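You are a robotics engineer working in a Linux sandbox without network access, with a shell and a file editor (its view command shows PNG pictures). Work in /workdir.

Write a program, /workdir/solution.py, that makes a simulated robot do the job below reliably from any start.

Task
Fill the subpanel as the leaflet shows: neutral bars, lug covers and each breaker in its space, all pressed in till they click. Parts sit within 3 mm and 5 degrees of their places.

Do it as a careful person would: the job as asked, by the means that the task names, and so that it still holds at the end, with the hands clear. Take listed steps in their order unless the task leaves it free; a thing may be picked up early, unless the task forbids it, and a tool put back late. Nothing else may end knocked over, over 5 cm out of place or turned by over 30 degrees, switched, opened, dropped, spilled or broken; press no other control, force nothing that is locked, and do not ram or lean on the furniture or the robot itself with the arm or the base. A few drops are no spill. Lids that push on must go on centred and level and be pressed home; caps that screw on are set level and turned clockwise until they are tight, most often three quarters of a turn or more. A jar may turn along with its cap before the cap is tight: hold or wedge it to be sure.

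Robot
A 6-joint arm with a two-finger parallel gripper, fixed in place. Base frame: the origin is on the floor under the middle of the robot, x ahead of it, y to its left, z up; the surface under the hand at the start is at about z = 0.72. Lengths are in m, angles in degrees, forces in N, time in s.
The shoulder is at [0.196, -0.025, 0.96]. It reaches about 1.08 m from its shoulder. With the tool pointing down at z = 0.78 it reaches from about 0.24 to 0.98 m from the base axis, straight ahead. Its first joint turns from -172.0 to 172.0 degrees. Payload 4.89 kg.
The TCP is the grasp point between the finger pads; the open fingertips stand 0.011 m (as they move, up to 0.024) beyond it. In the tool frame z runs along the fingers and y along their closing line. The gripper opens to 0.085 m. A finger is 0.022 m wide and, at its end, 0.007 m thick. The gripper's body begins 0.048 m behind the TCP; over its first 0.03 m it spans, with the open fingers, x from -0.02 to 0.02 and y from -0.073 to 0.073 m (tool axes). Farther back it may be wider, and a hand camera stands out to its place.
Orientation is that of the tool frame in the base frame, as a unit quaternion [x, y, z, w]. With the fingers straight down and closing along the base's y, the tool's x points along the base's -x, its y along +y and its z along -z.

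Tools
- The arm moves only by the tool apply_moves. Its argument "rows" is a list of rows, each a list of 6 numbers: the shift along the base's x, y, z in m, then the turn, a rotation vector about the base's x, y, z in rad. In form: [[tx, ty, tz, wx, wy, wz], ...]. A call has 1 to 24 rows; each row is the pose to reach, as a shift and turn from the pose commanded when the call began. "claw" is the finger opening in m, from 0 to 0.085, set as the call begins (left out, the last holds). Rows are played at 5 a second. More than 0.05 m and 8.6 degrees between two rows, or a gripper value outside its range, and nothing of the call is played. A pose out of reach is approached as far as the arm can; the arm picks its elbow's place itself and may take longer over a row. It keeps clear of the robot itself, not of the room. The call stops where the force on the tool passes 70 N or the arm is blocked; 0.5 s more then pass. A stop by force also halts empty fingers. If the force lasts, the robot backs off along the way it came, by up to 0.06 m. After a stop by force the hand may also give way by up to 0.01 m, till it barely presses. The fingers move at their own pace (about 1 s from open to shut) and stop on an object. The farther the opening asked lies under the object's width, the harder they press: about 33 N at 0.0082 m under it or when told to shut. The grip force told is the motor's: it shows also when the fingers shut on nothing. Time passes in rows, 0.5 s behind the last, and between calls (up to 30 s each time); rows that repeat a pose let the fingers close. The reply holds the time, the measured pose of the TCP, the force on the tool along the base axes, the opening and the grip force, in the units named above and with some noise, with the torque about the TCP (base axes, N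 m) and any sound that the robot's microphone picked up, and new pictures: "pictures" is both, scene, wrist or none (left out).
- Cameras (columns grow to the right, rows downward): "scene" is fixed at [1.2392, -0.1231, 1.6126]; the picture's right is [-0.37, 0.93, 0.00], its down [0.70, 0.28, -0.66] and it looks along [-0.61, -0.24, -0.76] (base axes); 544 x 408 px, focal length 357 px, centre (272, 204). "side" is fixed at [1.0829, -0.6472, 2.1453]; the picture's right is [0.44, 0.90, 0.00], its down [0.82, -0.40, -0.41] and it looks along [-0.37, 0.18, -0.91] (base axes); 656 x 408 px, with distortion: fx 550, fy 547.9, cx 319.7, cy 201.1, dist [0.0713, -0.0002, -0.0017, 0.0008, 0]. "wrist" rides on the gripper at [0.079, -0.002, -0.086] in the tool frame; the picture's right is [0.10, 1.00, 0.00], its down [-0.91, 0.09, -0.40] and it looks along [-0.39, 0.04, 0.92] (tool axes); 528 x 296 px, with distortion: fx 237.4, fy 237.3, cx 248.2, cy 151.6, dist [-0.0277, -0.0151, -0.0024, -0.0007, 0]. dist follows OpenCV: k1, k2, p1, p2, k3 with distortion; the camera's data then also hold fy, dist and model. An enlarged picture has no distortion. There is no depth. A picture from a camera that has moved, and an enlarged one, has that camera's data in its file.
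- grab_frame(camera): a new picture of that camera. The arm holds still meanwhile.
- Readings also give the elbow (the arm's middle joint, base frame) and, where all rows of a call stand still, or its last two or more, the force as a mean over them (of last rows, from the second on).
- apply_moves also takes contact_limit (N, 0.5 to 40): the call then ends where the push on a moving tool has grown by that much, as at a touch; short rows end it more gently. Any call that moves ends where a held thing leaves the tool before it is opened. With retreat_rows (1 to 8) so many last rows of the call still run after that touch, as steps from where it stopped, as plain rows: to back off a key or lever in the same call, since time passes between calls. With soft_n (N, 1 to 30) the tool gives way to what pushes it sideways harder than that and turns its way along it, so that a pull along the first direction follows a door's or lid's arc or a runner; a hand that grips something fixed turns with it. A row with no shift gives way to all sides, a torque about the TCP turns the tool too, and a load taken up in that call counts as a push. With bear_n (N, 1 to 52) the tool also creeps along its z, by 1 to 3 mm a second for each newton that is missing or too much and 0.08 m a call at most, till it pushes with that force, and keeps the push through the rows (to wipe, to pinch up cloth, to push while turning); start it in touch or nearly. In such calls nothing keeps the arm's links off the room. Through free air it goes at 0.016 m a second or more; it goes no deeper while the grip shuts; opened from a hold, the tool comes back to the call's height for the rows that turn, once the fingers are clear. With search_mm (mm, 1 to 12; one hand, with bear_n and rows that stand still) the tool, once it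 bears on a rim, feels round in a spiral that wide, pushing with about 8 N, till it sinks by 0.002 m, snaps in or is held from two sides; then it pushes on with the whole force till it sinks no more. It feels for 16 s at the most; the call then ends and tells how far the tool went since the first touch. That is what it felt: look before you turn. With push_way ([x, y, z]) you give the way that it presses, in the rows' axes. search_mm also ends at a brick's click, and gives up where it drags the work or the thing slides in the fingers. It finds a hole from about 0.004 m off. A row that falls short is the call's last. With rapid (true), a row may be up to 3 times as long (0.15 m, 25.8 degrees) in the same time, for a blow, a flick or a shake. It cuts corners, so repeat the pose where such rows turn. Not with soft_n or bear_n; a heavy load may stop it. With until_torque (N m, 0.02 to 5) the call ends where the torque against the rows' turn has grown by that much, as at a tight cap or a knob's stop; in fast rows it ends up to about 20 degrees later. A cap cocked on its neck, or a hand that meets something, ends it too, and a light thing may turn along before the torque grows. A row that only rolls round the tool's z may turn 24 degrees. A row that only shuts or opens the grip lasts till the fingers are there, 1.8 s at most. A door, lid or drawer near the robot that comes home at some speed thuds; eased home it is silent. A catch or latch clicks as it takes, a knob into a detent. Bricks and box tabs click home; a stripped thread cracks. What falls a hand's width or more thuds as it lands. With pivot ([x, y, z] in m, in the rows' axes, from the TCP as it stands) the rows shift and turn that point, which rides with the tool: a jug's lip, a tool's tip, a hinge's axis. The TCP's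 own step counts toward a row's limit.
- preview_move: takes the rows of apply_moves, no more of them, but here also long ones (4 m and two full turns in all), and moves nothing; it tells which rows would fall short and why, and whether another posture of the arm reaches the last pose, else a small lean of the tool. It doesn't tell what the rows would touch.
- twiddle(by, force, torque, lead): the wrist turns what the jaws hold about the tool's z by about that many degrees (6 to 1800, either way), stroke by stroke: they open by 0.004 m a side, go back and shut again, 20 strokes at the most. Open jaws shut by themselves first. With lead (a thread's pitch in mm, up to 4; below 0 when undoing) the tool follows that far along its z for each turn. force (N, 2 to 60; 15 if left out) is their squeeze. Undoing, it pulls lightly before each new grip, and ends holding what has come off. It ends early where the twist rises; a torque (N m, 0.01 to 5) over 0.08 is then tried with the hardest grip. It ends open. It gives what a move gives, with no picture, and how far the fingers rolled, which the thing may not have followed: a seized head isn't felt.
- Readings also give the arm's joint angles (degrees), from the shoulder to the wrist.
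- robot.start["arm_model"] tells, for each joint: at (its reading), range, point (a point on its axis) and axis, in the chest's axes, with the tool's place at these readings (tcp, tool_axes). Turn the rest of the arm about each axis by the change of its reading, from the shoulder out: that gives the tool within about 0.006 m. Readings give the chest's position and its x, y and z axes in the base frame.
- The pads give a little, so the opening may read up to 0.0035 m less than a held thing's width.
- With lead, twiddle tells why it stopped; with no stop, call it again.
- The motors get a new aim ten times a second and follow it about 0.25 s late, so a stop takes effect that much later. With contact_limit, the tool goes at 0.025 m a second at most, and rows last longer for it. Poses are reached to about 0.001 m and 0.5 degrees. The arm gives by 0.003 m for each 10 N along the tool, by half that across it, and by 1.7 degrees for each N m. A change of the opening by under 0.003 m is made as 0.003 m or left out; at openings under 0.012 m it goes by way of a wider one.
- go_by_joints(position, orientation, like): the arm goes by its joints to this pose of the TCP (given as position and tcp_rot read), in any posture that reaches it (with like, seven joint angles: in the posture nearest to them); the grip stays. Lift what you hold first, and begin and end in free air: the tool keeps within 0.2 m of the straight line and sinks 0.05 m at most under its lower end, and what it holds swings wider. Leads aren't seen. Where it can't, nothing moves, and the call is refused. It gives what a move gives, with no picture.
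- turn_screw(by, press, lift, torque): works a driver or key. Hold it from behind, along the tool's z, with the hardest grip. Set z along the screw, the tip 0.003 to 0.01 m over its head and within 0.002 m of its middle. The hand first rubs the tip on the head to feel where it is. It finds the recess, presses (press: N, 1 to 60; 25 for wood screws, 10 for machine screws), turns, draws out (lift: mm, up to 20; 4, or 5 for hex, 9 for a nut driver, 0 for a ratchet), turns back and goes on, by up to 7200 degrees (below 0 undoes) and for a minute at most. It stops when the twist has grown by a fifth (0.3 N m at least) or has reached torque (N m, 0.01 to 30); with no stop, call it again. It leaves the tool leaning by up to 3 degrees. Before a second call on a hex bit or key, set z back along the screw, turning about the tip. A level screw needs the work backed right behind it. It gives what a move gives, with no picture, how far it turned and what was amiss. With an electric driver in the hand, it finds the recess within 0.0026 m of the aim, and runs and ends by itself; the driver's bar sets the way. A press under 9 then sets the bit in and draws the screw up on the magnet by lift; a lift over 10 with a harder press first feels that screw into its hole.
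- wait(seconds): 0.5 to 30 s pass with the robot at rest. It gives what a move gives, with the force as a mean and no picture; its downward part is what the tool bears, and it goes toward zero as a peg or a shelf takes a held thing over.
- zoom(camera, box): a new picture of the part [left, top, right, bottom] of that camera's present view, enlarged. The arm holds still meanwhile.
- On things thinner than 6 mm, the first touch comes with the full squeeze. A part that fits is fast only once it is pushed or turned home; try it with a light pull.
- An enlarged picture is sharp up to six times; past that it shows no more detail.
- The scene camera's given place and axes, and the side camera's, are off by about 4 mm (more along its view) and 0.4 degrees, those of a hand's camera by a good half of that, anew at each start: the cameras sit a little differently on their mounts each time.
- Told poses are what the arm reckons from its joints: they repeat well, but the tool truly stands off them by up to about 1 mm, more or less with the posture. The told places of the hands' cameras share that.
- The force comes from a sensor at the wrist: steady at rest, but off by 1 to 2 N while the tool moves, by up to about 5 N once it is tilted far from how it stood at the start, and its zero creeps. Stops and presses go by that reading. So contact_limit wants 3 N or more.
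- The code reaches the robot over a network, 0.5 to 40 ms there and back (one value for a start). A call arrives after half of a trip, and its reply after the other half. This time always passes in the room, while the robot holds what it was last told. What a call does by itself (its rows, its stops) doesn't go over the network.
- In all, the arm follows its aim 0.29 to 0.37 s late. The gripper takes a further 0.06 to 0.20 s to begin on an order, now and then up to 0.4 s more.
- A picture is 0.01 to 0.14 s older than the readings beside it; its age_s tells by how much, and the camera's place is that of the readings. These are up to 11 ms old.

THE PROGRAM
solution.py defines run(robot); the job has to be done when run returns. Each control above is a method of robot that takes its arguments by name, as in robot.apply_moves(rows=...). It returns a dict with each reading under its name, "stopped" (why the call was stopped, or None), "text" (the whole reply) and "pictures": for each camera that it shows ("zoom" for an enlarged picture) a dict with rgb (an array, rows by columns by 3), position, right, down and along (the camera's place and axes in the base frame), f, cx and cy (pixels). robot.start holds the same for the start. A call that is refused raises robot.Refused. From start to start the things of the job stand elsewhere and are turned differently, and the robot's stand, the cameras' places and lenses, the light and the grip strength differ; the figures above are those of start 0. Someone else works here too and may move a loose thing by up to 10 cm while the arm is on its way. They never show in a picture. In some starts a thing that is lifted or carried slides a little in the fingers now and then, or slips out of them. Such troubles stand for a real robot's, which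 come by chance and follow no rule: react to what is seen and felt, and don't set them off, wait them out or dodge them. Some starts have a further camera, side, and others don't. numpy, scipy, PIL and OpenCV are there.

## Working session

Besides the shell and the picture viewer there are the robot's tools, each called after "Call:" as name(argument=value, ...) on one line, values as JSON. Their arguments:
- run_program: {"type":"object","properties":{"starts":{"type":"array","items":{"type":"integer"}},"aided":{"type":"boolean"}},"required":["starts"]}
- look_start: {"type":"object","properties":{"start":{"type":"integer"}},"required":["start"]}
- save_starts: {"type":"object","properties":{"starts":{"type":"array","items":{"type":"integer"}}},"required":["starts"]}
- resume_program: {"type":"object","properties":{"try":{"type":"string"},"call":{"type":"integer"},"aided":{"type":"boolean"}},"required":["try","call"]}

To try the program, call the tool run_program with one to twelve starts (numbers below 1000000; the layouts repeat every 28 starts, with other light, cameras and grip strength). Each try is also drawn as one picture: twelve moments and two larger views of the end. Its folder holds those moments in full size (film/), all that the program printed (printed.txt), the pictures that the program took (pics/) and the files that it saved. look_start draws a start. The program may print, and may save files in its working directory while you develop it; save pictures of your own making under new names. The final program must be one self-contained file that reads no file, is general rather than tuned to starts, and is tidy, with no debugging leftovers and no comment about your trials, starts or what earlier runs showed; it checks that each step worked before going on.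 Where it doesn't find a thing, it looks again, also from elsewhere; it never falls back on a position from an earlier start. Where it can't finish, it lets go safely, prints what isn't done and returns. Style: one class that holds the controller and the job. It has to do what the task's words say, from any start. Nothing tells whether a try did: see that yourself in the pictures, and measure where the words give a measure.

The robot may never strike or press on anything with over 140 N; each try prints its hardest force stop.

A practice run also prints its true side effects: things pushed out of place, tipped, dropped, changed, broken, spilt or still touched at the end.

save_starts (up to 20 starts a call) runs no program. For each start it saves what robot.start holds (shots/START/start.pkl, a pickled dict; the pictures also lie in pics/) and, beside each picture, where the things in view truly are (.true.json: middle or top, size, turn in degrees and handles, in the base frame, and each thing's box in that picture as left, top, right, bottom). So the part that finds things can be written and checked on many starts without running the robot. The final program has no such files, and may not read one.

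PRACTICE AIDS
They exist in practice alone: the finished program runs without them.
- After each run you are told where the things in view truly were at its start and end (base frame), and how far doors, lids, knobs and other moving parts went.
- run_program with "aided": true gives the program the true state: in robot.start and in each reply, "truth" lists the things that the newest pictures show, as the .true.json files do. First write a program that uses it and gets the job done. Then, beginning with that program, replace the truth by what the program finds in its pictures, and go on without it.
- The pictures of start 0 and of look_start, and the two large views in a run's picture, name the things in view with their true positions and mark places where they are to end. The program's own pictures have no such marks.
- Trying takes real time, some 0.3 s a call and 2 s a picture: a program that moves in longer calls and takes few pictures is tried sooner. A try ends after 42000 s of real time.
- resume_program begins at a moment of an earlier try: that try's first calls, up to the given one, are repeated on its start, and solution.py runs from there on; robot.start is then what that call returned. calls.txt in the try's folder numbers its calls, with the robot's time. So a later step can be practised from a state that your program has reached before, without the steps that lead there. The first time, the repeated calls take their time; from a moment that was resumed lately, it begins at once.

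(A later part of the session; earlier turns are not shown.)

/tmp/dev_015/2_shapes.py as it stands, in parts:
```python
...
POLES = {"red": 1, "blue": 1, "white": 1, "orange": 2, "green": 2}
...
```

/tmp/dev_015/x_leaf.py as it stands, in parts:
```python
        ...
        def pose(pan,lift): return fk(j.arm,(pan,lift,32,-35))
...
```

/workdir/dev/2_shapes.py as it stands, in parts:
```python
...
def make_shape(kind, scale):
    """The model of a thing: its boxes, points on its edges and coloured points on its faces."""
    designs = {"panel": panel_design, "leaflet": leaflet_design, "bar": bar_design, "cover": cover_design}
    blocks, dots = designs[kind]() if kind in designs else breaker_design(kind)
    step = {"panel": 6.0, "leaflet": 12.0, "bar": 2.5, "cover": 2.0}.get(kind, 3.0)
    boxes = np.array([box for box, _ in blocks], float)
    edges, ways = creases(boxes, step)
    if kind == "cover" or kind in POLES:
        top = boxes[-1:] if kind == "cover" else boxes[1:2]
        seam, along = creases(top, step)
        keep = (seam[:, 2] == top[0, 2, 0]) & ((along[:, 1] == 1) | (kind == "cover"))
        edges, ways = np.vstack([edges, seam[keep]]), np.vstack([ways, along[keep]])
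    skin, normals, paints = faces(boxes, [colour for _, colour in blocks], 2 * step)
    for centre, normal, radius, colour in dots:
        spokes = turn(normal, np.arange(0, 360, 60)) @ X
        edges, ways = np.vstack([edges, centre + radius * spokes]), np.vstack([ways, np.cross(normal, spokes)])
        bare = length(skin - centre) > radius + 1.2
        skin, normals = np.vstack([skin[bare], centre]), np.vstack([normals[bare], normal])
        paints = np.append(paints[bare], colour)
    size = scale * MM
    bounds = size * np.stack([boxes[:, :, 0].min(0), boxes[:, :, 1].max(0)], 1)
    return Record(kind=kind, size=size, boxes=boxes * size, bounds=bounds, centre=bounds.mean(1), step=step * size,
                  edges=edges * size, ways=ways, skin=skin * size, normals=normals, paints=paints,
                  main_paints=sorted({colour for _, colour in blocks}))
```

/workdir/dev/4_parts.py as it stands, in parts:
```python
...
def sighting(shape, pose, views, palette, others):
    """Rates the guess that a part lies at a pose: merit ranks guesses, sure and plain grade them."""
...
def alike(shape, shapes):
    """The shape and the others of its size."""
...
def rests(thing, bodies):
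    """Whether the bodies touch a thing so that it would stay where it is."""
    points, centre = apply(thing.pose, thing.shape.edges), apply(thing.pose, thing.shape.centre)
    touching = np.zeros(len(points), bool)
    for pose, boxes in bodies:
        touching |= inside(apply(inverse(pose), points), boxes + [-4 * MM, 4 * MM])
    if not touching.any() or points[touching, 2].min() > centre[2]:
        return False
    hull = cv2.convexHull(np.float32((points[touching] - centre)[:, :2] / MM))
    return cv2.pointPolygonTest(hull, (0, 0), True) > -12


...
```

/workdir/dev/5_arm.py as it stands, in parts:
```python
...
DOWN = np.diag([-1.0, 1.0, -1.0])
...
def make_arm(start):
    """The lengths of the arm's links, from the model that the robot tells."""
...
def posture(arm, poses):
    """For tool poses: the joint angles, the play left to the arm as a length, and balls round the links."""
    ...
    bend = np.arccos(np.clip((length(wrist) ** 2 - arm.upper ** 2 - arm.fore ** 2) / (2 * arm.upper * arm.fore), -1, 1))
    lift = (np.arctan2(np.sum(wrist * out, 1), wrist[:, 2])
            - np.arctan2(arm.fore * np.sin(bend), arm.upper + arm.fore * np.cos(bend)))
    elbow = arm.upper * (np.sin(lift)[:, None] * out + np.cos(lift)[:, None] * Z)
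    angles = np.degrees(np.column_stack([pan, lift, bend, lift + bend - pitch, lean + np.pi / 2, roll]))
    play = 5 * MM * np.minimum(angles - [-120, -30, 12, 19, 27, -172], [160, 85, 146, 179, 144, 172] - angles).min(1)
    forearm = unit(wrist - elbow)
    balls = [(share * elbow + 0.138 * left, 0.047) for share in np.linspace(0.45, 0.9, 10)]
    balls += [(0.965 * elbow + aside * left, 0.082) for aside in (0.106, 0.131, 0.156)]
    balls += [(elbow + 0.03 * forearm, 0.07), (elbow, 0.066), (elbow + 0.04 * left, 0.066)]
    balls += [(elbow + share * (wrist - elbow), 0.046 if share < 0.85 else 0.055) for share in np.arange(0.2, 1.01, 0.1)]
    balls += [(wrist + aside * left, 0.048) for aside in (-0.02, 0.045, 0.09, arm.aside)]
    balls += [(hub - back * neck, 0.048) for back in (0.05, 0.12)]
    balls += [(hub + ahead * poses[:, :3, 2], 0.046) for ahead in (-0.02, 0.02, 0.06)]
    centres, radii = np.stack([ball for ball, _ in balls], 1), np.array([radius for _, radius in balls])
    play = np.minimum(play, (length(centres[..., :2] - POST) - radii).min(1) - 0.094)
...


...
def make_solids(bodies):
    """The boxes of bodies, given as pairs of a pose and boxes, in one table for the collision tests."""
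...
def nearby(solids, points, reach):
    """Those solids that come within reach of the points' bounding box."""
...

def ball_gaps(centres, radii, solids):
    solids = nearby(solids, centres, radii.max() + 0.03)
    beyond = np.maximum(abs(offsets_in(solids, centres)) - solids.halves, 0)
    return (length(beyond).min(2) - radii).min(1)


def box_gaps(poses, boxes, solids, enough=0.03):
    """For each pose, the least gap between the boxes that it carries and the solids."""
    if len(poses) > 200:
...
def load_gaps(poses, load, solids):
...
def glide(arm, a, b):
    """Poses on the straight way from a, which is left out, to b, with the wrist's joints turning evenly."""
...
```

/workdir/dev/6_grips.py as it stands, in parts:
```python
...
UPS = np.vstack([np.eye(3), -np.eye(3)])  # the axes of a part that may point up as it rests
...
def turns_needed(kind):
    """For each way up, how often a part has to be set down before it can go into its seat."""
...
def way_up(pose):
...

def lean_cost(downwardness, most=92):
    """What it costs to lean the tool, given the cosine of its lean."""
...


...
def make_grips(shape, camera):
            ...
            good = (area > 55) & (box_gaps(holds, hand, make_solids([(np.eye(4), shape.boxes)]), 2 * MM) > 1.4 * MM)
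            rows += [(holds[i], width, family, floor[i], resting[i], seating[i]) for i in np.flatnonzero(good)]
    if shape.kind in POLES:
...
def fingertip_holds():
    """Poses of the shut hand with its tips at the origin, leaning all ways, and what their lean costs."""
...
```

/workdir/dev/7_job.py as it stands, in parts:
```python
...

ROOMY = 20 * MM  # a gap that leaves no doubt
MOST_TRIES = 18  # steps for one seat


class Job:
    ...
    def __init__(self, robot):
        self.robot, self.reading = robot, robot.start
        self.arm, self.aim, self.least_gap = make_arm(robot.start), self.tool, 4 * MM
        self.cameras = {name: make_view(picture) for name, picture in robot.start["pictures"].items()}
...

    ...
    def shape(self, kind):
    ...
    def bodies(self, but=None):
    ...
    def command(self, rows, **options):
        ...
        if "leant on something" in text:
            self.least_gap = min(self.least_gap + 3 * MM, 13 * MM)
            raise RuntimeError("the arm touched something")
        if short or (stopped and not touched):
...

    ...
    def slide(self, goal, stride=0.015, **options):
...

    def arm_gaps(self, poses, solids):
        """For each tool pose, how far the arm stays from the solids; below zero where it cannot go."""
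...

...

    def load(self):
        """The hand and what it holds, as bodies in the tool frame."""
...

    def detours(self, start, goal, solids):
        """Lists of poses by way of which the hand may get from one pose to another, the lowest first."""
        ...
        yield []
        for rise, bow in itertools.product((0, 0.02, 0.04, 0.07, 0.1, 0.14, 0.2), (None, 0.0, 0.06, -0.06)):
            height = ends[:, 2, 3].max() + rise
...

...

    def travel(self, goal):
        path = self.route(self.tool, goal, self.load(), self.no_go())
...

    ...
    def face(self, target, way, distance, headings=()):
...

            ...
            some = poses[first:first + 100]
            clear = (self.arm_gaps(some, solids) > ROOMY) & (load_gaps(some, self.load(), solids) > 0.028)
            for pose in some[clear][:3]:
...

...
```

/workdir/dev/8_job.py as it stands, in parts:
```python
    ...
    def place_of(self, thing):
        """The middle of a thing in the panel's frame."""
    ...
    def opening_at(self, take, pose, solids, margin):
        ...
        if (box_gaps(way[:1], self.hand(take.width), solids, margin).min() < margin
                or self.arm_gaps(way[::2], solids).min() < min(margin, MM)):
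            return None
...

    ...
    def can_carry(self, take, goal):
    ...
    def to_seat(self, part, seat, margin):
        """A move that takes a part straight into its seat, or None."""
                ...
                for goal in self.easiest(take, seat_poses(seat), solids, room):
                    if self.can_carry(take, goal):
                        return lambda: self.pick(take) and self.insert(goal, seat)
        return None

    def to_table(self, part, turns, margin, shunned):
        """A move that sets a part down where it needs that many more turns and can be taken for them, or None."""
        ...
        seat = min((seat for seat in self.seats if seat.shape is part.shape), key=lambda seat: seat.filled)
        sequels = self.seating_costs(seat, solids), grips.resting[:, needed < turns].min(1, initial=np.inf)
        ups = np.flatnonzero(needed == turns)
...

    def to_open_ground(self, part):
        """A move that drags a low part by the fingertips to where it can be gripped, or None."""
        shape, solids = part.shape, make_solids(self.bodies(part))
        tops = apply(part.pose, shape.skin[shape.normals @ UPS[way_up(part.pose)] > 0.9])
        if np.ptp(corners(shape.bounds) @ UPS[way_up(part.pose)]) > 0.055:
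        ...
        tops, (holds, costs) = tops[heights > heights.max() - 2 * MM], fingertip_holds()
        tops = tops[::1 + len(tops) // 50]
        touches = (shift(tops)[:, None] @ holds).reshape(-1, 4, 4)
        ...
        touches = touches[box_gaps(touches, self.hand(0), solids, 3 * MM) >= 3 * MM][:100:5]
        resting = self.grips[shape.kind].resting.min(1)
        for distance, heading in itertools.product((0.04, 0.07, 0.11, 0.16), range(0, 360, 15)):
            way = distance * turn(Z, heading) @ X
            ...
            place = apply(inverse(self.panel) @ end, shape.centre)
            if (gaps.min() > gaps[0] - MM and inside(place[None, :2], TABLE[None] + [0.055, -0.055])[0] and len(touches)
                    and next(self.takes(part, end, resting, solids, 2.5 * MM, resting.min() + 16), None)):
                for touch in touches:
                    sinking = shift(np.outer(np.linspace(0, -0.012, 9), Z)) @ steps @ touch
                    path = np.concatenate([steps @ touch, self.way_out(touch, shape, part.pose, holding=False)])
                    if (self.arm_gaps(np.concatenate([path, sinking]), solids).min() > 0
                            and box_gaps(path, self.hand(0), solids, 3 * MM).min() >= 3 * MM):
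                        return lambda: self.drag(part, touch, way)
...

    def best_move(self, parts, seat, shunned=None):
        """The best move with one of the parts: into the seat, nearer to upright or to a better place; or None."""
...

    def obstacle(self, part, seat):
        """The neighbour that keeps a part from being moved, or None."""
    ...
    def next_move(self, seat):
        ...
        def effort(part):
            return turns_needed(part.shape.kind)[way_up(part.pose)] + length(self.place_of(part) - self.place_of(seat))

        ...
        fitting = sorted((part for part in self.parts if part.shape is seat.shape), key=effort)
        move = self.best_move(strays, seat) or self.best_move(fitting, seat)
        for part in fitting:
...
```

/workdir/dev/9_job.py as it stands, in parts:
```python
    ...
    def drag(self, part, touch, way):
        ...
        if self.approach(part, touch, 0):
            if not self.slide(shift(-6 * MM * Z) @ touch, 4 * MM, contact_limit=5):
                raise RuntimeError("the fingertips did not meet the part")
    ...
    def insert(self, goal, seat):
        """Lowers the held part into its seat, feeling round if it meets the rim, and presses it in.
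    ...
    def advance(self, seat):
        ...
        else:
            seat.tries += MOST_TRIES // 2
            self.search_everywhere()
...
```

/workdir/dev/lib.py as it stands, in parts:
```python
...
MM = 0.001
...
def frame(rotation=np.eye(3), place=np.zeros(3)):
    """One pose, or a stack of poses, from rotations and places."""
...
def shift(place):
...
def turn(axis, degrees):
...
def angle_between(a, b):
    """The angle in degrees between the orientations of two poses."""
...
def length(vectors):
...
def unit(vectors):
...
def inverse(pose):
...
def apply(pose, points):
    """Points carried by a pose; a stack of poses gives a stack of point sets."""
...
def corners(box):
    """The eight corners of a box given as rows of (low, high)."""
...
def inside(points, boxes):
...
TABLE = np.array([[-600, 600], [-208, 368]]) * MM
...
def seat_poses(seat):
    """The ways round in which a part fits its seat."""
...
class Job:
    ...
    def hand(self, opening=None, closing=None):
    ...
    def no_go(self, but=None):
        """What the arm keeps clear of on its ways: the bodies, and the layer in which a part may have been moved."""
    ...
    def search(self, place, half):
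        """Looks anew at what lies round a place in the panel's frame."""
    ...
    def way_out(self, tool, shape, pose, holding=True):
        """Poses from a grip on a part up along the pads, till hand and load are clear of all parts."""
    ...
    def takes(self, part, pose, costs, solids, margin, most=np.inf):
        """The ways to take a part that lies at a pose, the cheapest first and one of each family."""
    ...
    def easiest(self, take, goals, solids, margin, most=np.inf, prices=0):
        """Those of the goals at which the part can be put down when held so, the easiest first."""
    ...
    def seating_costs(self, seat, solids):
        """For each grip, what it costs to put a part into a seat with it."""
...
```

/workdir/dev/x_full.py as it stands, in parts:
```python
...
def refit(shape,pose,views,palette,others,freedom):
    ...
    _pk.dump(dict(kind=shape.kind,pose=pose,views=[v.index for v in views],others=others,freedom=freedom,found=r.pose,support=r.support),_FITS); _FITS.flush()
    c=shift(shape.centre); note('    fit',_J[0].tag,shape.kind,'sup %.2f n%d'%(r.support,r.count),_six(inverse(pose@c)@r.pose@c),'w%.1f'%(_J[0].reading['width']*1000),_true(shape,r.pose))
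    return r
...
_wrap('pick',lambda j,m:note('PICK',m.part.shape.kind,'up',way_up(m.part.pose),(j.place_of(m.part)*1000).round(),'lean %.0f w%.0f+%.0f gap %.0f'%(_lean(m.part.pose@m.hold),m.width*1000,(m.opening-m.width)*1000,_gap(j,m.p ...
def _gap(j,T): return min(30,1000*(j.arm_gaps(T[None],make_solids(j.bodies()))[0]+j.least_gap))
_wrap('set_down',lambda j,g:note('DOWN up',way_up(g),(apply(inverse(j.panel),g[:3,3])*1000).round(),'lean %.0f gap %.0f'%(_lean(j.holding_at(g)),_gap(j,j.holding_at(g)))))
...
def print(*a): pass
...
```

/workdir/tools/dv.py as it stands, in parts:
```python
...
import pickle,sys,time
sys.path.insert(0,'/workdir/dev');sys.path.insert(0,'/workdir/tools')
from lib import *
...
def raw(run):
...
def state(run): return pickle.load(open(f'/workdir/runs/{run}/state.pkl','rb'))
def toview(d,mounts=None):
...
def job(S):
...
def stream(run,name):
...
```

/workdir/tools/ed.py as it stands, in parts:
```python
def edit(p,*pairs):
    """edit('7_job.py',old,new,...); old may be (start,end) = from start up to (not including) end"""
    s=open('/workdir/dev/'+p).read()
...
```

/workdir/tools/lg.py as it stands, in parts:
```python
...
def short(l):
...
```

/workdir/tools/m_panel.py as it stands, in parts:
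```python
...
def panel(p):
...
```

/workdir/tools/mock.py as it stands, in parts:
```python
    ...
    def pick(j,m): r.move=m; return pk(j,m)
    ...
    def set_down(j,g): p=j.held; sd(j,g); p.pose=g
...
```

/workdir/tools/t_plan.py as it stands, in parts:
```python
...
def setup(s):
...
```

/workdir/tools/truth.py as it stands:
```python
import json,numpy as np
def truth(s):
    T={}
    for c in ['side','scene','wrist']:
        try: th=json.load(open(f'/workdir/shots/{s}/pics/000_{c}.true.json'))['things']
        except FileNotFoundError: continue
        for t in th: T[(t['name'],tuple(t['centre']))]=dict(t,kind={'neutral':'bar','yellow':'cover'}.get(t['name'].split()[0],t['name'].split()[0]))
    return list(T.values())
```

View /workdir/view/a.png

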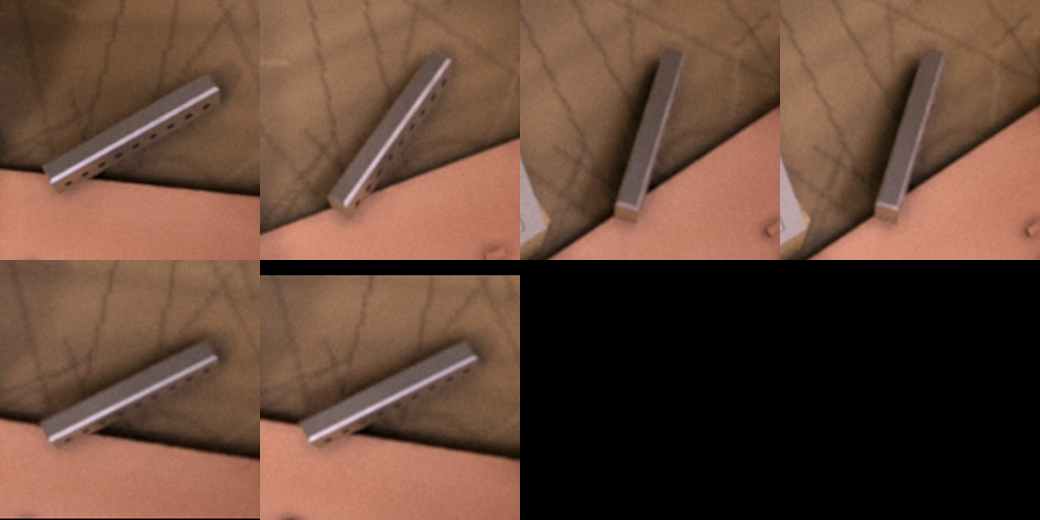

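```bash
cd /workdir && cat > /tmp/e.py <<'E'
import sys; sys.path.insert(0,'/workdir/tools')
from ed import edit
edit('2_shapes.py','main_paints=sorted({colour for _, colour in blocks}))','main_paints=sorted({blocks[0][1], blocks[-1][1]}))')
edit('4_parts.py',
'''    touching = np.zeros(len(points), bool)
''','''    touching, doubt = np.zeros(len(points), bool), (9 if thing.plain else 5) * MM
''','boxes + [-4 * MM, 4 * MM])','boxes + [-doubt, doubt])')
edit('5_arm.py',
('    balls += [(0.965 * elbow','    balls += [(elbow + share'),
'''    balls += [(share * elbow + aside * left, 0.08) for share, aside in ((0.923, 0.161), (0.973, 0.125), (1.02, 0.089))]
    balls += [(elbow + ahead * forearm + aside * left, 0.058) for ahead, aside in ((0, 0.032), (0.027, 0), (0.055, -0.033))]
''',
'''def ball_gaps(centres, radii, solids):
    solids = nearby(solids, centres, radii.max() + 0.03)
''','''def ball_gaps(centres, radii, solids):
    """For each set of balls, its least gap to the solids."""
    if len(centres) > 200:
        return np.concatenate([ball_gaps(centres[i:i + 200], radii, solids) for i in range(0, len(centres), 200)])
    if not len(centres):
        return np.zeros(0)
    solids = nearby(solids, centres, radii.max() + 0.04)
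''')
edit('6_grips.py',
'''            rows += [(holds[i], width''','''            if shape.kind == "bar":  # it cannot be measured in the hand if it points at the camera
                good &= abs(unit(apply(holds, camera) - shape.centre)[:, 0]) < 0.88
            rows += [(holds[i], width''')
edit('7_job.py',
'''ROOMY = 20 * MM  # a gap that leaves no doubt
MOST_TRIES = 18  # steps for one seat
''','''ROOMY = 20 * MM  # a gap that leaves no doubt
ARM_DOUBT = 4 * MM  # by which the arm may be thicker than its model
MOST_TRIES = 45  # steps for one seat
''',
'self.arm, self.aim, self.least_gap = make_arm(robot.start), self.tool, 4 * MM','self.arm, self.aim, self.least_gap = make_arm(robot.start), self.tool, MM',
'''            self.least_gap = min(self.least_gap + 3 * MM, 13 * MM)
''','',
('    def arm_gaps(self','    def load(self)'),
'''    def arm_room(self, poses, solids):
        """For each tool pose, the arm's play and its gap to the solids; below zero where it cannot go."""
        _, play, balls, radii = posture(self.arm, poses)
        gaps, near = play.copy(), play > -0.05
        gaps[near] = ball_gaps(balls[near], radii, solids) - ARM_DOUBT
        return np.column_stack([play, gaps])

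    def arm_costs(self, poses, solids):
        """For each tool pose, how awkward the arm's posture is."""
        room, angles = self.arm_room(poses, solids), posture(self.arm, poses)[0]
        strain = np.square((angles[:, 2:] - [80, 105, 88, 0]) / [65, 75, 55, 200]).sum(1)
        cramp = 15 * np.maximum(1 - room.min(1) / ROOMY, 0) ** 2
        return np.where((room > [MM, self.least_gap]).all(1), strain + cramp, np.inf)

''',
('        for rise, bow in itertools','    def travel'),
'''        for pull, rise, bow in itertools.product((0, 0.07, 0.15), (0, 0.02, 0.04, 0.07, 0.1, 0.14, 0.2),
                                                 (None, 0.0, 0.06, -0.06)):
            height = ends[:, 2, 3].max() + rise
            keys = [shift((height - pose[2, 3]) * Z) @ pose for pose in ends]
            if bow is not None:
                ahead = apply(self.panel, [[x, bow, height - self.panel[2, 3]] for x in places[:, 0]])
                pans = posture(self.arm, frame(DOWN, ahead))[0][:, 0]
                keys[1:1] = frame(turn(Z, pans - np.clip(rolls, -150, 150)) @ DOWN, ahead)
            pulls = pull + np.arange(0, 0.13, 0.01)
            choices = [shift(np.outer(pulls, unit((self.arm.origin - key[:3, 3]) * [1, 1, 0]))) @ key for key in keys]
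            yield [poses[self.arm_room(poses, solids).min(1).clip(max=ROOMY).argmax()] for poses in choices]

    def route(self, start, goal, load, solids):
        """A way from one pose to another that keeps clear of everything, the more so far from its ends, or None."""
        ends = np.stack([start, goal])
        at_ends = np.column_stack([self.arm_room(ends, solids), load_gaps(ends, load, solids)])
        at_ends[1, :2] = at_ends[1, :2].clip(min=0)
        for room in (0.85 * ROOMY, 0.45 * ROOMY):
            for keys in self.detours(start, goal, solids):
                path = np.concatenate([glide(self.arm, a, b) for a, b in zip([start] + keys, keys + [goal])])
                from_ends = length(path[:, None, :3, 3] - ends[:, :3, 3]) + MM * angle_between(path[:, None], ends)
                least = (at_ends + 0.15 * np.maximum(from_ends - 0.05, 0)[..., None] - 3 * MM).min(1).clip(max=room)
                if ((self.arm_room(path, solids) >= least[:, :2]).all()
                        and (load_gaps(path, load, solids) >= least[:, 2]).all()):
                    return path
        return None

''',
'clear = (self.arm_gaps(some, solids) > ROOMY)','clear = (self.arm_room(some, solids).min(1) > ROOMY)')
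edit('8_job.py',
'self.arm_gaps(way[::2], solids).min()','self.arm_room(way[::2], solids).min()',
'''                    if (self.arm_gaps(np.concatenate([path, sinking]), solids).min() > 0
''','''                    if (np.isfinite(self.arm_costs(np.concatenate([path, sinking]), solids)).all()
''',
('        move = self.best_move(strays',None),
'''        for self.least_gap in (8 * MM, MM):
            move = self.best_move(strays, seat) or self.best_move(fitting, seat)
            for part in fitting:
                if not move and (other := self.obstacle(part, seat)):
                    move = self.best_move([other], seat, self.place_of(part))
            if move:
                return move
        return None
''')
edit('9_job.py',
'if not self.slide(shift(-6 * MM * Z) @ touch, 4 * MM, contact_limit=5):','if not self.slide(shift(-15 * MM * Z) @ touch, 4 * MM, contact_limit=5):',
'seat.tries += MOST_TRIES // 2','seat.tries += MOST_TRIES // 3')
edit('x_full.py',
"def _gap(j,T): return min(30,1000*(j.arm_gaps(T[None],make_solids(j.bodies()))[0]+j.least_gap))","def _gap(j,T): return min(30,1000*j.arm_room(T[None],make_solids(j.bodies()))[0,1]+4)",
"'sup %.2f n%d'%(r.support,r.count)","'sup %.2f p%.2f n%d'%(r.support,r.paint,r.count)")
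E
python3 /tmp/e.py && python3 dev/build.py dev dev/x_full.py && time (echo 23 27 2 5 4 8 9 12 21 6 10 25 15 24 | xargs -n1 -P2 python3 tools/mock.py | cut -c1-420)
python3 - <<'E'
import sys; sys.path.insert(0,'/workdir/tools')
from dv import *
import collections
O=collections.defaultdict(list)
for run in('017_start2','017_start6'):
    R=raw(run); j=job(state(run)); j.shapes={}
    for f in stream(run,'fits'):
        if f['kind'] in POLES and f['found'][2,2]>.95:
            V=[toview(R[i],j.mounts) for i in f['views']]
            p={k.kind:sighting(k,f['found'],V,j.palette,f['others']).paint for k in alike(j.shape(f['kind']),[j.shape(k) for k in POLES])}
            own=p.pop(f['kind']); O[f['kind'],V[0].tag].append((own,max(p.values())))
for k,v in O.items(): v=np.array(v); print(k,len(v),'own min %.2f med %.2f other max %.2f'%(v[:,0].min(),np.median(v[:,0]),v[:,1].max()))
E
```

```text
< truncated: earlier output is in /tmp/bash_jobs.1000/eedfb13bf9c2/stdout >
o^5@-49,13L30w26>^1@-51,22L60 co^1@-50,22L30w26>^2@-45,26L60 co^2@-45,26L15w26>SL15...... re^2@37,-10w43g19>S. wh^0@-43,-11L15w43g16>^2@-51,12L75.. bl^0@-45,3L35w74+6>^2@-51,13L75..
23 16/16 5s c342 ba^4@-31,14L30w17>^3@-26,22L60 ba^3@-26,21L60w11>SL30 ba^1@27,11L30w17+6>^0@47,21L60 ba^0@48,21L75w11>SL15 co^2@-44,-2L15w25>SL15 DRAG cover@38,17 by [40 3]L15 co^0@42,17L15w25>^0@49,8L15 co^0@50,9L30w25>^2@45,24L60 co^2@45,24L15w25>SL15....... bl^0@-43,4L24w72+13g14>^2@-50,4L45 bl^2@-50,4w41g18>S wh^2@-36,-10L15w23g17>^2@-50,7L15. re^0@34,15L45w72+13>^2@49,21L45. bl^2@-31,-10L15w23>^2@-50,7L15..
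2 16/16 8s c331 ba^4@-28,7L30w18+6>^0@-52,2L60 ba^0@-51,2L45w12>^2@-37,24L45 ba^2@-37,24L30w12>SL30 ba^1@29,10L15w18+12>^0@43,24L75 ba^0@43,25L30w12>^2@43,25L60 ba^2@43,25L15w12>SL15 co^2@-42,7L15w27>SL15 co^2@40,16L15w27>SL15... wh^2@-26,-11w44g17>S... bl^2@38,-11w44g18>S DRAGwhite@-45,-14 by [-8 70]L30 wh^0@-45,-7L30w76+9g16>^0@-48,11L30 wh^0@-51,13L45w76+9>^2@-51,5L45. re^2@-32,-11L14w25>^2@-51,7L15...
5 16/16 6s c306 . ba^4@-28,9w17>^4@-50,4 ba^4@-50,4L15w17>^3@-34,25L75 ba^3@-34,24L60w11g15>SL30 co^2@-37,7L15w26+12>SL15 co^2@43,12L17w26>SL15... wh^0@35,18L36w72+6>^0@44,20L30 wh^0@45,23L30w72+13>^2@45,23L60..... DRAGwhite@-41,-15 by [4 70]L30g19 wh^0@-41,-8L15w42g19>^2@-50,18L75....
8 16/16 3s c319 . ba^1@-43,2L32w17+6>^0@-48,27L45 ba^0@-48,26L60w11>SL30..... wh^0@8,-15w71+14>^0@48,21 wh^0@49,18L30w71+14>^2@45,26L60 wh^2@45,26w41g14>S.... wh^0@-44,-14L25w71+6g17>^0@-52,6L30 wh^0@-50,5L30w71+14>^2@-50,12L60.. bl^0@-44,-4L46w71+14>^2@-50,4L45..
4 16/16 5s c310 . ba^1@-29,11L30w18>^3@-41,24L60 ba^3@-42,24L75w12>SL15. DRAG cover@26,18 by [40 -4]L15 co^3@30,18L15w26>^3@36,25L15 co^3@36,24L60w26g16>SL30........ wh^0@-42,-13L30w43g12>^2@-51,0L60. re^0@-39,8L30w74+11>^2@-51,11L60.. gr^0@27,4L45w74+11>^2@47,24L45.
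9 16/16 6s c353 ba^2@-28,9w11g19>S ba^1@34,10L30w17+6>^0@50,28L60 ba^0@51,28L75w11>SL15 co^2@-36,5L15w25>SL15 co^3@27,19L15w25>^3@49,1L15 co^3@50,2L30w25>^2@43,24L60 co^2@43,24L15w25>SL15.. re^2@-31,-10w41g16>S.... bl^0@-42,9L45w72+13>^2@-50,18L45. DRAGwhite@-43,-13 by [-26 158]L30g16 wh^0@-46,2L27w72+13g12>^0@-53,19L15 wh^0@-50,18L30w72+13>^2@-50,7L60. re^0@44,12L63w72+6>^2@49,20L45. DRAG blue@24,-4 by [40 -4] bl^0@
21 16/16 31s c326 . ba^2@28,11w11g19>S. co^4@30,18L15w25+12g12>^4@42,26L15 co^4@44,26L60w25>SL30... wh^0@-40,-14L30w71+14>^2@-48,20L60 wh^0@45,15L31w71+6>^2@48,21L60..... wh^2@-48,20w23>^2@-48,20. re^0@35,18L12w71+14>^0@42,20L15 re^0@43,23L45w71+14>^2@48,21L45. bl^0@-43,-1L31w71+6>^2@-50,3L45..
6 15/16 404s c713 .. co^2@-40,12L15w27+12>SL15 co^2@27,16L15w27>SL15...... re^0@41,13L47w75+10>^2@46,24L45. bl^2@-32,-11L14w25+12>^2@-44,24L15. bl^0@-43,5w75+10>^0@-47,24 DRAGwhite@-45,-9 by [6 160]L30 wh^0@-45,6L14w75+10g15>^0@-48,9L30 wh^0@-51,11L30w75+10g15>^2@-37,24L60 wh^2@-37,24w25>^2@-37,24 wh^2@-37,24w25>^2@-37,24 wh^2@-37,24w25>^2@-37,24 wh^2@-37,24w25>^2@-37,24 wh^2@-37,24w25>^2@-37,24 wh^2@-37,24w25>^2@-37
10 16/16 3s c307 .. co^2@-36,13L15w27>SL15... re^2@-26,-11L15w25+12>^2@-51,0L15 re^2@-51,0w44g12>S wh^2@-38,-11L15w25+12>^2@-51,0L15 wh^2@-51,0w44g12>S. bl^2@26,-11w44g15>S re^2@19,-16L15w44>^2@47,24L15 re^2@47,24w44g18>S. wh^2@32,-11L15w25>^2@51,7L15. re^2@-32,-11L15w25>^2@-51,0L15 re^2@-51,0w44g12>S bl^0@-43,10L15w75+10>^2@-38,24L75..
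25 16/16 5s c337 .. co^2@-42,8w26+12>Sg18 co^5@27,22L45w26>^1@48,25L45 co^1@47,24L45w26g19>^2@48,25L45 co^2@48,25L15w26>SL15.. re^0@39,12L30w74+11g14>^2@48,23L60. wh^2@-26,-10w43g13>S.. re^2@26,-10L15w24+12>^2@49,22L15. bl^2@37,-10L30w24g15>^2@49,22L30. DRAGwhite@-42,-13 by [-103 123]L30g19 wh^0@-52,-1L30w43>^2@-38,24L60. re^2@32,-10L15w24>^2@49,22L15. bl^2@-38,-7L15w74+11>^2@-51,4L15..
15 16/16 2s c309 .. co^2@-40,10w26>Sg19 co^2@23,13L30w26+6g19>SL30... wh^0@-42,-13L30w72+13g13>^2@-50,1L60..... wh^0@24,-18L11w72+13>^0@47,-1L30 wh^0@50,0L30w72+13>^2@44,24L60 wh^2@44,24w42g16>S re^0@-25,-16L13w72+13>^0@-52,10L15 re^0@-50,7L30w72+13g19>^2@-50,10L60...
24 16/16 4s c324 ba^1@29,11L30w18+12
Still running in the background as job /tmp/bash_jobs.1000/eedfb13bf9c2 (pid 5615).
```

```bash
cd /workdir && kill -- -$(cat /tmp/bash_jobs.1000/eedfb13bf9c2/pid); grep -E "PICK|DOWN|DRAG|ERR" /tmp/mock12/log.txt | tail -2; cat > /tmp/t2.py <<'E'
import sys; sys.path.insert(0,'/workdir/tools')
from t_plan import *
s=int(sys.argv[1]); j=setup(s)
S=[]
with open(f'/tmp/mock{s}/snaps.pkl','rb') as f:
    while True:
        try: S.append(pickle.load(f))
        except Exception: break
d=S[int(sys.argv[2])]
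j.reading=d['reading']; j.parts=[Record(shape=j.shape(k),pose=P) for k,P in d['parts']]
for s,(f,k) in zip(j.seats,d['seats']): s.filled,s.clicked=f,k
seat=next(s for s in j.seats if not s.filled); part=[p for p in j.parts if p.shape is seat.shape][0]
solids=make_solids(j.bodies(part))
for take in itertools.islice(j.takes(part,part.pose,j.seating_costs(seat,solids),solids,2.5*MM),1):
    shape=part.shape; print(len(list(j.easiest(take, seat_poses(seat), solids, .0008))))
    start, goal = (j.way_out(pose @ take.hold, shape, pose)[-1] for pose in (take.part.pose, seat.pose))
    load = [(np.eye(4), j.hand(take.width)), (inverse(take.hold), shape.boxes)]; N=j.no_go(part)
    E_=np.stack([start,goal]); print(posture(j.arm,E_)[0],j.arm_room(E_,N)*1000,load_gaps(E_,load,N)*1000)
    for keys in list(j.detours(start,goal,N))[:22]:
        path=np.concatenate([glide(j.arm,a,b) for a,b in zip([start]+keys,keys+[goal])]); P=(apply(inverse(j.panel),path[:,:3,3])*100).round()
        a=j.arm_room(path,N); l=load_gaps(path,load,N); print(len(keys),len(path),'play',P[a[:,0].argmin()],'arm',P[a[:,1].argmin()],(a.min(0)*1000).round(),P[l.argmin()],(l.min()*1000).round())
E
python3 /tmp/t2.py 6 30
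```

```text
[580s c796 v0] PICK white up 2 [-475.  242.   18.] lean 0 w24+20 gap 30
[580s c801 v0] DOWN up 2 [-475.  242.  -15.] lean 0 gap 30
1
[[-100.24   24.96  100.15  125.11   90.    -70.24]
 [ -53.57   31.59   85.78  117.38   90.     79.18]] [[  5.45  39.59]
 [188.96 120.46]] [20. 12.]
0 50 play [-37.  24.  14.] arm [-19.  14.  15.] [ 7. 21.] [-24.  17.  15.] -6.0
2 53 play [-38.  25.  16.] arm [-18.  14.  16.] [-0. 32.] [-25.  18.  16.] 0.0
4 63 play [-38.  25.  16.] arm [-38.  25.  15.] [-0. 48.] [-21.   0.  16.] 12.0
4 62 play [-38.  25.  16.] arm [-38.  25.  15.] [-0. 48.] [ 6.  4. 16.] 12.0
4 68 play [-38.  25.  16.] arm [-38.  -6.  16.] [-0. 27.] [ 6. -4. 16.] 12.0
2 55 play [-38.  25.  18.] arm [-38.  25.  16.] [-5. 50.] [-25.  18.  18.] 9.0
4 65 play [-38.  25.  18.] arm [-38.  25.  16.] [-5. 50.] [ 6.  0. 16.] 12.0
4 64 play [-38.  25.  18.] arm [-38.  25.  16.] [-5. 50.] [ 6.  0. 16.] 12.0
4 70 play [-38.  25.  18.] arm [-38.  -6.  18.] [-5. 29.] [ 6.  0. 16.] 12.0
2 57 play [-38.  25.  20.] arm [-38.  25.  16.] [-8. 51.] [ 6.  0. 16.] 12.0
4 67 play [-38.  25.  20.] arm [-38.  25.  16.] [-8. 51.] [ 6.  0. 16.] 12.0
4 66 play [-38.  25.  20.] arm [-38.  25.  16.] [-8. 51.] [ 6.  0. 16.] 12.0
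4 72 play [-38.  25.  20.] arm [-38.  -6.  20.] [-8. 30.] [ 6.  0. 16.] 12.0
2 59 play [-38.  25.  23.] arm [-38.  25.  16.] [-13.  53.] [ 6.  0. 16.] 12.0
4 69 play [-38.  25.  23.] arm [-38.  25.  16.] [-13.  53.] [ 6.  0. 16.] 12.0
4 68 play [-38.  25.  23.] arm [-38.  25.  16.] [-13.  53.] [ 6.  0. 16.] 12.0
4 74 play [-38.  25.  23.] arm [-38.  -6.  23.] [-13.  29.] [ 6.  0. 16.] 12.0
2 65 play [-33.  30.  21.] arm [-37.  26.  16.] [-29.  43.] [-22.  27.  26.] -20.0
4 79 play [-33.  30.  21.] arm [-37.  26.  16.] [-29.  43.] [-29.  33.  26.] 6.0
4 78 play [-33.  30.  21.] arm [-37.  26.  16.] [-29.  43.] [-29.  33.  26.] 6.0
4 84 play [-33.  30.  21.] arm [-38.  -6.  26.] [-29.  23.] [-29.  33.  26.] 6.0
2 69 play [-33.  29.  23.] arm [-37.  26.  16.] [-29.  45.] [-23.  28.  30.] -11.0
```

```bash
cd /workdir && cat > /tmp/e.py <<'E'
import sys; sys.path.insert(0,'/workdir/tools')
from ed import edit
edit('7_job.py',
'''            yield [poses[self.arm_room(poses, solids).min(1).clip(max=ROOMY).argmax()] for poses in choices]
''','''            yield [poses[self.arm_room(poses, solids).clip(max=[0, ROOMY]).sum(1).argmax()] for poses in choices]
''',
('        at_ends = np.column_stack','    def travel'),
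'''        (play, arm_gaps), tight = self.arm_room(ends, solids).T, None
        gaps = np.stack([arm_gaps.clip(min=[-1, 0]), load_gaps(ends, load, solids)])
        for keys in self.detours(start, goal, solids):
            path = np.concatenate([glide(self.arm, a, b) for a, b in zip([start] + keys, keys + [goal])])
            from_ends = length(path[:, None, :3, 3] - ends[:, :3, 3]) + MM * angle_between(path[:, None], ends)
            wanted = (gaps[:, None] + 0.15 * np.maximum(from_ends - 0.05, 0) - 3 * MM).min(2)
            room = self.arm_room(path, solids)
            if room[:, 0].min() > min(play[0], 0) - 10 * MM and (room[:, 1] > wanted[0].clip(max=0)).all():
                found = np.stack([room[:, 1], load_gaps(path, load, solids)])
                if (found >= wanted.clip(max=0.85 * ROOMY)).all():
                    return path
                if tight is None and (found >= wanted.clip(max=0.4 * ROOMY)).all():
                    tight = path
        return tight

''')
edit('8_job.py',
('    def to_table(self','        sequels = '),
'''    def seat_for(self, part):
        return min((seat for seat in self.seats if seat.shape is part.shape), key=lambda seat: seat.filled)

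    def leads_on(self, part, pose):
        """Whether a part could go on toward its seat from another pose."""
        before, part.pose = part.pose, pose
        try:
            return self.onward(part, self.seat_for(part), 2.5 * MM, None) is not None
        finally:
            part.pose = before

    def to_table(self, part, turns, margin, shunned):
        """A move that sets a part down where it needs that many more turns and can be taken for them, or None."""
        grips, needed, solids = self.grips[part.shape.kind], turns_needed(part.shape.kind), make_solids(self.bodies(part))
        gain = shunned is not None or turns < turns_left(part)
''',
'sequels = self.seating_costs(seat, solids)','sequels = self.seating_costs(self.seat_for(part), solids)',
'''                    if self.can_carry(take, goal):
                        return lambda: self.pick(take) and self.set_down(goal)''','''                    if self.can_carry(take, goal) and (gain or self.leads_on(part, goal)):
                        return lambda: self.pick(take) and self.set_down(goal)''',
('        shape, solids = part.shape, make_solids(self.bodies(part))\n        tops','        tops = tops[::'),
'''        shape, up, solids = part.shape, UPS[way_up(part.pose)], make_solids(self.bodies(part))
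        resting = self.grips[shape.kind].resting.min(1)

        def can_grip(pose):
            return any(self.takes(part, pose, resting, solids, 2.5 * MM, resting.min() + 16))

        if np.ptp(corners(shape.bounds) @ up) > 0.055 or can_grip(part.pose):
            return None
        tops, (holds, costs) = shape.skin[shape.normals @ up > 0.9], fingertip_holds()
        tops = apply(part.pose, tops[tops @ up > np.max(tops @ up) - 2 * MM])
''',
'''        resting = self.grips[shape.kind].resting.min(1)
        for distance''','''        for distance''',
('            if (gaps.min() > gaps[0]','                for touch in'),
'''            if gaps.min() > gaps[0] - MM and inside(place[None, :2], TABLE[None] + [0.055, -0.055])[0] and can_grip(end):
''',
('    def best_move(self','    def obstacle'),
'''    def onward(self, part, seat, margin, shunned):
        """A move that takes a part into the seat or nearer to upright, or None."""
        move = self.to_seat(part, seat, margin) if part.shape is seat.shape else None
        for turns in range(turns_left(part)):
            move = move or self.to_table(part, turns, margin, shunned)
        return move

    def best_move(self, parts, seat, shunned=None):
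        """The best move with one of the parts: onward, or else to a better place; or None."""
        choices = list(itertools.product((2.5 * MM, MM), parts))
        moves = itertools.chain(
            (self.onward(part, seat, margin, shunned) for margin, part in choices),
            (self.to_table(part, turns_left(part), margin, shunned) for margin, part in choices),
            map(self.to_open_ground, parts),
            (self.to_table(part, turns, margin, shunned) for margin, part in choices
             for turns in range(turns_left(part) + 1, 3)))
        return next(filter(None, moves), None)

''',
'return turns_needed(part.shape.kind)[way_up(part.pose)] + length(','return turns_left(part) + length(',
'self.best_move(strays, seat) or','self.best_move(strays, seat, np.zeros(3)) or')
edit('6_grips.py','def lean_cost(','''def turns_left(part):
    return turns_needed(part.shape.kind)[way_up(part.pose)]


def lean_cost(''')
E
python3 /tmp/e.py && python3 dev/build.py dev dev/x_full.py && time (echo 23 27 2 5 4 8 9 12 21 6 10 25 15 24 | timeout 500 xargs -n1 -P2 python3 tools/mock.py > /tmp/mock.out); cut -c1-22 /tmp/mock.out | tr '\n' ';'; grep -E '^(12|21|6) ' /tmp/mock.out; grep -c '<' /tmp/mock.out
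```

```text
27 16/16 3s c303 . ba^;23 16/16 4s c342 ba^4@;2 16/16 4s c331 ba^4@-;5 16/16 4s c306 . ba^4;4 16/16 4s c310 . ba^1;8 16/16 3s c319 . ba^1;12 16/16 4s c336 .. co;9 16/16 6s c353 ba^2@-;21 16/16 3s c314 . ba^;6 16/16 5s c332 .. co^;10 16/16 3s c307 .. co;25 16/16 5s c337 .. co;15 16/16 3s c309 .. co;24 16/16 4s c324 ba^1@;12 16/16 4s c336 .. co^2@-38,9L15w27>SL15 co^3@26,20L15w27+12g16>^3@52,29L15 co^3@51,28L60w27g16>SL30.. re^2@32,-11w43g19>S wh^2@-26,-11L15w24+12>^2@-47,24L15... re^0@45,12L5w75+10>^2@49,23L75.. DRAGwhite@-44,-10 by [-36 104]L30 wh^0@-47,0L15w75+10g13>^0@-48,20L15 wh^0@-50,22L30w75+10>^2@-51,10L60. re^2@38,-11L15w24>^2@51,0L15. bl^2@-32,-11L15w24>^2@-50,22L15..
21 16/16 3s c314 . ba^2@28,11w11g19>S. co^4@30,18L15w25+12g12>^4@42,26L15 co^4@44,26L60w25>SL30... wh^0@-40,-14L30w71+14>^2@-48,20L60..... wh^0@45,15L31w71+6>^2@48,21L60. re^0@35,18L12w71+14>^0@42,20L15 re^0@43,23L45w71+14>^2@48,21L45. bl^0@-43,-1L31w71+6>^2@-50,3L45..
6 16/16 5s c332 .. co^2@-40,12L15w27+12>SL15 co^2@27,16L15w27>SL15...... re^0@41,13L47w75+10>^2@46,24L45. bl^2@-32,-11L14w25+12>^2@-44,24L15. bl^0@-43,5w75+10>^0@-47,24 DRAGwhite@-45,-9 by [6 160]L30 wh^0@-45,6L14w75+10g15>^0@-48,9L30 wh^0@-51,11L30w75+10g15>^2@-37,24L60 wh^2@-37,24w43g18>S re^2@-26,-11L15w25>^2@-51,7L15. bl^0@-50,22L30w75+10g17>^2@-41,24L60..
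0
real	1m5.486s
user	2m1.133s
sys	0m4.049s
```

```bash
cd /workdir && cat > tools/t_paint.py <<'E'
import sys; sys.path.insert(0,'/workdir/tools')
from dv import *
import collections
O=collections.defaultdict(list)
for run in sys.argv[1:]:
    R=raw(run); j=job(state(run)); j.shapes={}
    for f in stream(run,'fits'):
        if f['kind'] in POLES and f['found'][2,2]>.95 and f['support']>.45:
            V=[toview(R[i],j.mounts) for i in f['views']]
            p={k.kind:sighting(k,f['found'],V,j.palette,f['others']).paint for k in alike(j.shape(f['kind']),[j.shape(k) for k in POLES])}
            own=p.pop(f['kind']); O[f['kind'],V[0].tag].append((own,max(p.values())))
for k,v in O.items(): v=np.array(v); print(k,len(v),'own min %.2f med %.2f other max %.2f'%(v[:,0].min(),np.median(v[:,0]),v[:,1].max()))
E
python3 tools/t_paint.py 017_start2 017_start6 015_start7 015_start18 015_start27
```

```text
('orange', 'approach') 2 own min 0.74 med 0.82 other max 0.00
('orange', 'measure_grip') 16 own min 0.59 med 0.98 other max 0.01
('red', 'approach') 10 own min 0.53 med 0.82 other max 0.09
('red', 'measure_grip') 77 own min 0.00 med 0.92 other max 0.08
('white', 'approach') 4 own min 0.70 med 0.87 other max 0.00
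('white', 'measure_grip') 36 own min 0.36 med 0.74 other max 0.00
('blue', 'approach') 10 own min 0.83 med 0.88 other max 0.08
('blue', 'measure_grip') 71 own min 0.68 med 0.97 other max 0.11
('green', 'approach') 2 own min 0.96 med 0.96 other max 0.00
('green', 'measure_grip') 15 own min 0.94 med 0.97 other max 0.00
('orange', 'confirm') 3 own min 0.87 med 0.96 other max 0.00
('red', 'confirm') 17 own min 0.83 med 0.91 other max 0.06
('white', 'confirm') 7 own min 0.51 med 0.87 other max 0.00
('blue', 'confirm') 16 own min 0.85 med 0.94 other max 0.07
('green', 'confirm') 3 own min 0.96 med 0.97 other max 0.00
('orange', 'check_seats') 3 own min 0.86 med 0.94 other max 0.00
('red', 'check_seats') 12 own min 0.90 med 0.93 other max 0.05
('white', 'check_seats') 6 own min 0.87 med 0.89 other max 0.00
('blue', 'check_seats') 12 own min 0.88 med 0.93 other max 0.06
('green', 'check_seats') 3 own min 0.94 med 0.94 other max 0.00
```

```bash
cd /workdir && cat > tools/slips.py <<'E'
import sys,re,glob
for run in sys.argv[1:]:
    run=run.rstrip('/').split('/')[-1]
    T={int(l.split()[0]):float(l.split()[1]) for l in open(f'/workdir/runs/{run}/calls.txt') if l[0].isdigit()}; out=[]; n=0
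    for l in open(f'/workdir/runs/{run}/log.txt'):
        m=re.match(r'\[\d+s c(\d+)',l)
        if not m: continue
        c=int(m[1])
        if 'PICK' in l: pick=re.search(r'PICK (\w+) up (\d)',l).groups(); n+=1; k=0; lean=re.search(r'lean (\d+)',l); lean=lean and lean[1]
        if 'fit measure_grip' in l:
            k+=1; v=[float(x) for x in re.search(r'\((.*)\|',l)[1].split()]
            if max(map(abs,v))>3: out.append('slide%d:%s%s c%d'%(k,pick[0][:2],v,c))
        if '!' in l and 'left the tool' in l: out.append('SLIP%d:%s^%sL%s r%s'%(k,pick[0][:2],pick[1],lean,re.search(r'row (\d+)',l)[1]))
    print(run,n,'picks',' '.join(out))
E
python3 tools/slips.py runs/015_* runs/017_start{2,6}
```

```text
015_start18 30 picks SLIP1:re^2L0 r9 slide2:bl[1.3, 0.3, -6.4] c538 SLIP0:bl^2L0 r5 slide2:bl[-21.1, -0.8, -3.4] c785 slide3:bl[0.0, -0.4, -4.5] c790 SLIP3:bl^2L0 r2 SLIP1:bl^2L0 r22
015_start27 23 picks slide2:ba[32.7, 3.3, -17.1] c204 slide1:co[0.1, -0.4, -3.1] c339 slide2:co[0.3, -5.0, -4.5] c341 slide1:co[0.1, 0.9, 4.2] c353 SLIP3:gr^2L0 r3 SLIP3:gr^2L0 r3 SLIP3:gr^2L0 r3 SLIP3:gr^2L0 r3 SLIP3:gr^2L0 r3 SLIP3:gr^2L0 r3 SLIP3:gr^2L0 r3 SLIP3:gr^2L0 r3 SLIP3:gr^2L0 r3 SLIP3:gr^2L0 r3 SLIP3:gr^2L0 r3 SLIP3:gr^2L0 r3
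015_start7 25 picks slide1:ba[17.5, -0.5, -10.9] c186 slide2:co[4.1, 0.4, 4.1] c504
017_start2 40 picks slide3:ba[-4.5, 0.0, 3.1] c281 SLIP0:ba^3L45 r8 slide1:ba[-2.5, 0.2, -5.4] c345 slide2:ba[-0.1, -0.1, -4.6] c349 SLIP1:ba^2L30 r10 SLIP0:bl^2L0 r6 slide2:re[0.5, -0.2, -5.7] c1191 SLIP0:wh^0L15 r10 SLIP0:re^2L0 r6 slide2:bl[0.6, -0.1, -5.2] c1531 slide1:ba[3.4, 0.1, -3.3] c1625 SLIP1:ba^3L60 r20 SLIP1:ba^1L30 r7 SLIP1:ba^1L45 r18 slide1:ba[3.6, -0.2, -4.5] c1821 slide2:ba[-4.4, -0.1, 2.2] c1824
017_start6 24 picks slide1:ba[1.4, 0.2, -3.4] c163 slide2:ba[-2.7, -0.1, 4.5] c165 SLIP1:co^2L15 r4 slide2:bl[0.8, -0.5, -3.2] c411 slide2:bl[0.8, -0.0, -5.6] c508
```

```bash
cd /workdir && grep -h "fit.* bar " runs/017_start6/log.txt runs/017_start2/log.txt | python3 -c "
import sys; sys.path.insert(0,'tools')
from lg import short
for l in sys.stdin: print(short(l).replace('fit ','').replace('measure_grip bar','g').replace('approach bar','A'))" | awk 'NR<=22 || NR>33'; python3 tools/lg.py 017_start6 163 176 | grep " at"
```

```text
140/83 A sup 0.82 n200 (0.4 -0.3 0.0|-0.0 0.0 -0.5) w23.7 true [-1.2 1 0.2]
144/84 g sup 0.75 n102 (-0.0 -0.2 -1.8|-0.0 0.4 0.0) w11.5 true [-0.4 0.1 1.3]
146/85 g sup 0.77 n109 (0.7 0.3 2.3|0.0 -1.0 0.2) w11.5 true [-1.6 0.4 -0.9]
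151/88 g sup 0.79 n106 (-0.2 -0.6 -0.1|0.0 0.2 0.1) w11.5 true [-1.2 0.7 -0.2]
159/89 A sup 0.89 n205 (-0.2 0.2 0.0|0.0 0.0 -0.1) w23.7 true [0 -0.7 -0.1]
163/90 g sup 0.84 n107 (1.4 0.2 -3.4|0.0 -1.9 0.1) w12.2 true [-1.3 -0.8 3.1]
165/91 g sup 0.72 n115 (-2.7 -0.1 4.5|0.0 3.7 -0.1) w11.5 true [2.7 -0.6 -1.6]
170/94 g sup 0.79 n113 (0.1 0.1 -0.1|-0.0 -0.4 0.3) w11.5 true [2.6 -0.2 -2.2]
251/168 A sup 0.72 n190 (-0.0 -0.0 0.0|0.0 0.1 -0.0) w38.2 true [0.7 1.2 0 ]
255/169 g sup 0.78 n124 (0.8 -0.3 0.1|-0.5 0.5 1.7) w17.9 true [0.1 1.9 0.1]
258/170 g sup 0.76 n123 (0.2 0.9 -0.3|0.0 0.0 -1.5) w17.9 true [-1 1 -0.8]
267/171 A sup 0.60 n107 (-0.0 0.4 -0.9|1.9 -0.0 -0.0) w32.0 true [-1 0.4 0.6]
271/172 g sup 0.67 n127 (1.3 0.0 -1.0|0.1 -0.6 -0.3) w12.1 true [-1.9 0.8 1.1]
274/173 g sup 0.68 n119 (0.6 -0.2 -0.8|0.1 -0.4 -0.4) w12.1 true [-2.5 0.8 3.4]
281/178 g sup 0.76 n124 (-4.5 0.0 3.1|-0.1 2.4 0.2) w12.1 true [1.7 0.6 -0.2]
295/179 A sup 0.72 n223 (0.6 0.0 -0.6|-0.0 -0.1 -0.0) w29.3 true [-0.5 -1.3 -0.4]
299/180 g sup 0.90 n160 (1.2 1.1 -0.1|-0.0 -0.1 -0.6) w17.9 true [-0.6 -2.1 -0.7]
302/181 g sup 0.86 n154 (0.1 0.1 0.1|0.0 0.0 -0.0) w17.9 true [-2.4 -0.9 0.3]
310/182 A sup 0.72 n260 (-0.0 1.1 -2.0|4.5 0.0 -0.0) w32.0 true [-1 -1.3 2.3]
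341/198 A sup 0.48 n86 (-0.0 -0.1 0.0|-0.8 -0.0 -0.0) w32.0 true [-0.8 -1.2 0.8]
345/199 g sup 0.84 n85 (-2.5 0.2 -5.4|0.4 7.1 -0.4) w12.1 true [0.5 -0.8 5.7]
349/200 g sup 0.82 n78 (-0.1 -0.1 -4.6|-0.9 4.5 0.6) w12.1 true [0.3 -0.3 11.1]
1722/809 A sup 0.66 n262 (-0.0 0.0 0.1|0.1 -0.3 0.0) w0.0 true [0.1 -1.2 1.4]
1802/861 A sup 0.64 n190 (0.3 0.1 -0.0|-0.0 0.2 0.0) w30.0 true [0 1.7 1.4]
1806/862 g sup 0.77 n83 (-0.0 -0.5 -0.3|-0.1 0.1 -0.3) w17.9 true [-0.7 2 0.9]
1809/863 g sup 0.78 n83 (0.2 0.1 0.1|0.3 -0.3 1.9) w17.9 true [-1.1 1.4 0.4]
1817/864 A sup 0.62 n181 (-0.0 -0.8 1.8|2.8 0.0 -0.0) w32.0 true [-1 -0.1 -1.4]
1821/865 g sup 0.62 n120 (3.6 -0.2 -4.5|0.4 0.5 -0.7) w12.1 true [-5 0.4 2.9]
1824/866 g sup 0.78 n122 (-4.4 -0.1 2.2|-0.4 -0.2 0.7) w12.1 true [0.4 -0.9 1.8]
1829/869 g sup 0.78 n122 (0.5 -0.3 -0.0|0.4 -0.3 -0.7) w12.1 true [0.7 -0.4 2 ]
167/91 at (-0.5 0.1 9.6|-0.0 0.3 0.0) F [1 0 0] snap
171/94 at (-0.4 0.1 10.3|-0.0 -0.1 0.3) F [1 -0 0]
172/94 at (-0.8 -0.0 2.7|0.0 0.0 -0.2) F [1 1 1] T
173/94 at (-0.7 0.4 2.5|0.1 -0.0 -0.1) F [-2 -1 4]
174/94 at (-0.7 0.4 2.5|0.2 -0.1 -0.1) F [-1 -1 8]
175/94 at (-0.9 0.4 1.9|0.1 0.6 0.0) F [1 -3 11]
176/94 at (-0.8 0.1 1.3|0.0 0.5 -0.3) F [-1 -0 12] snap
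```

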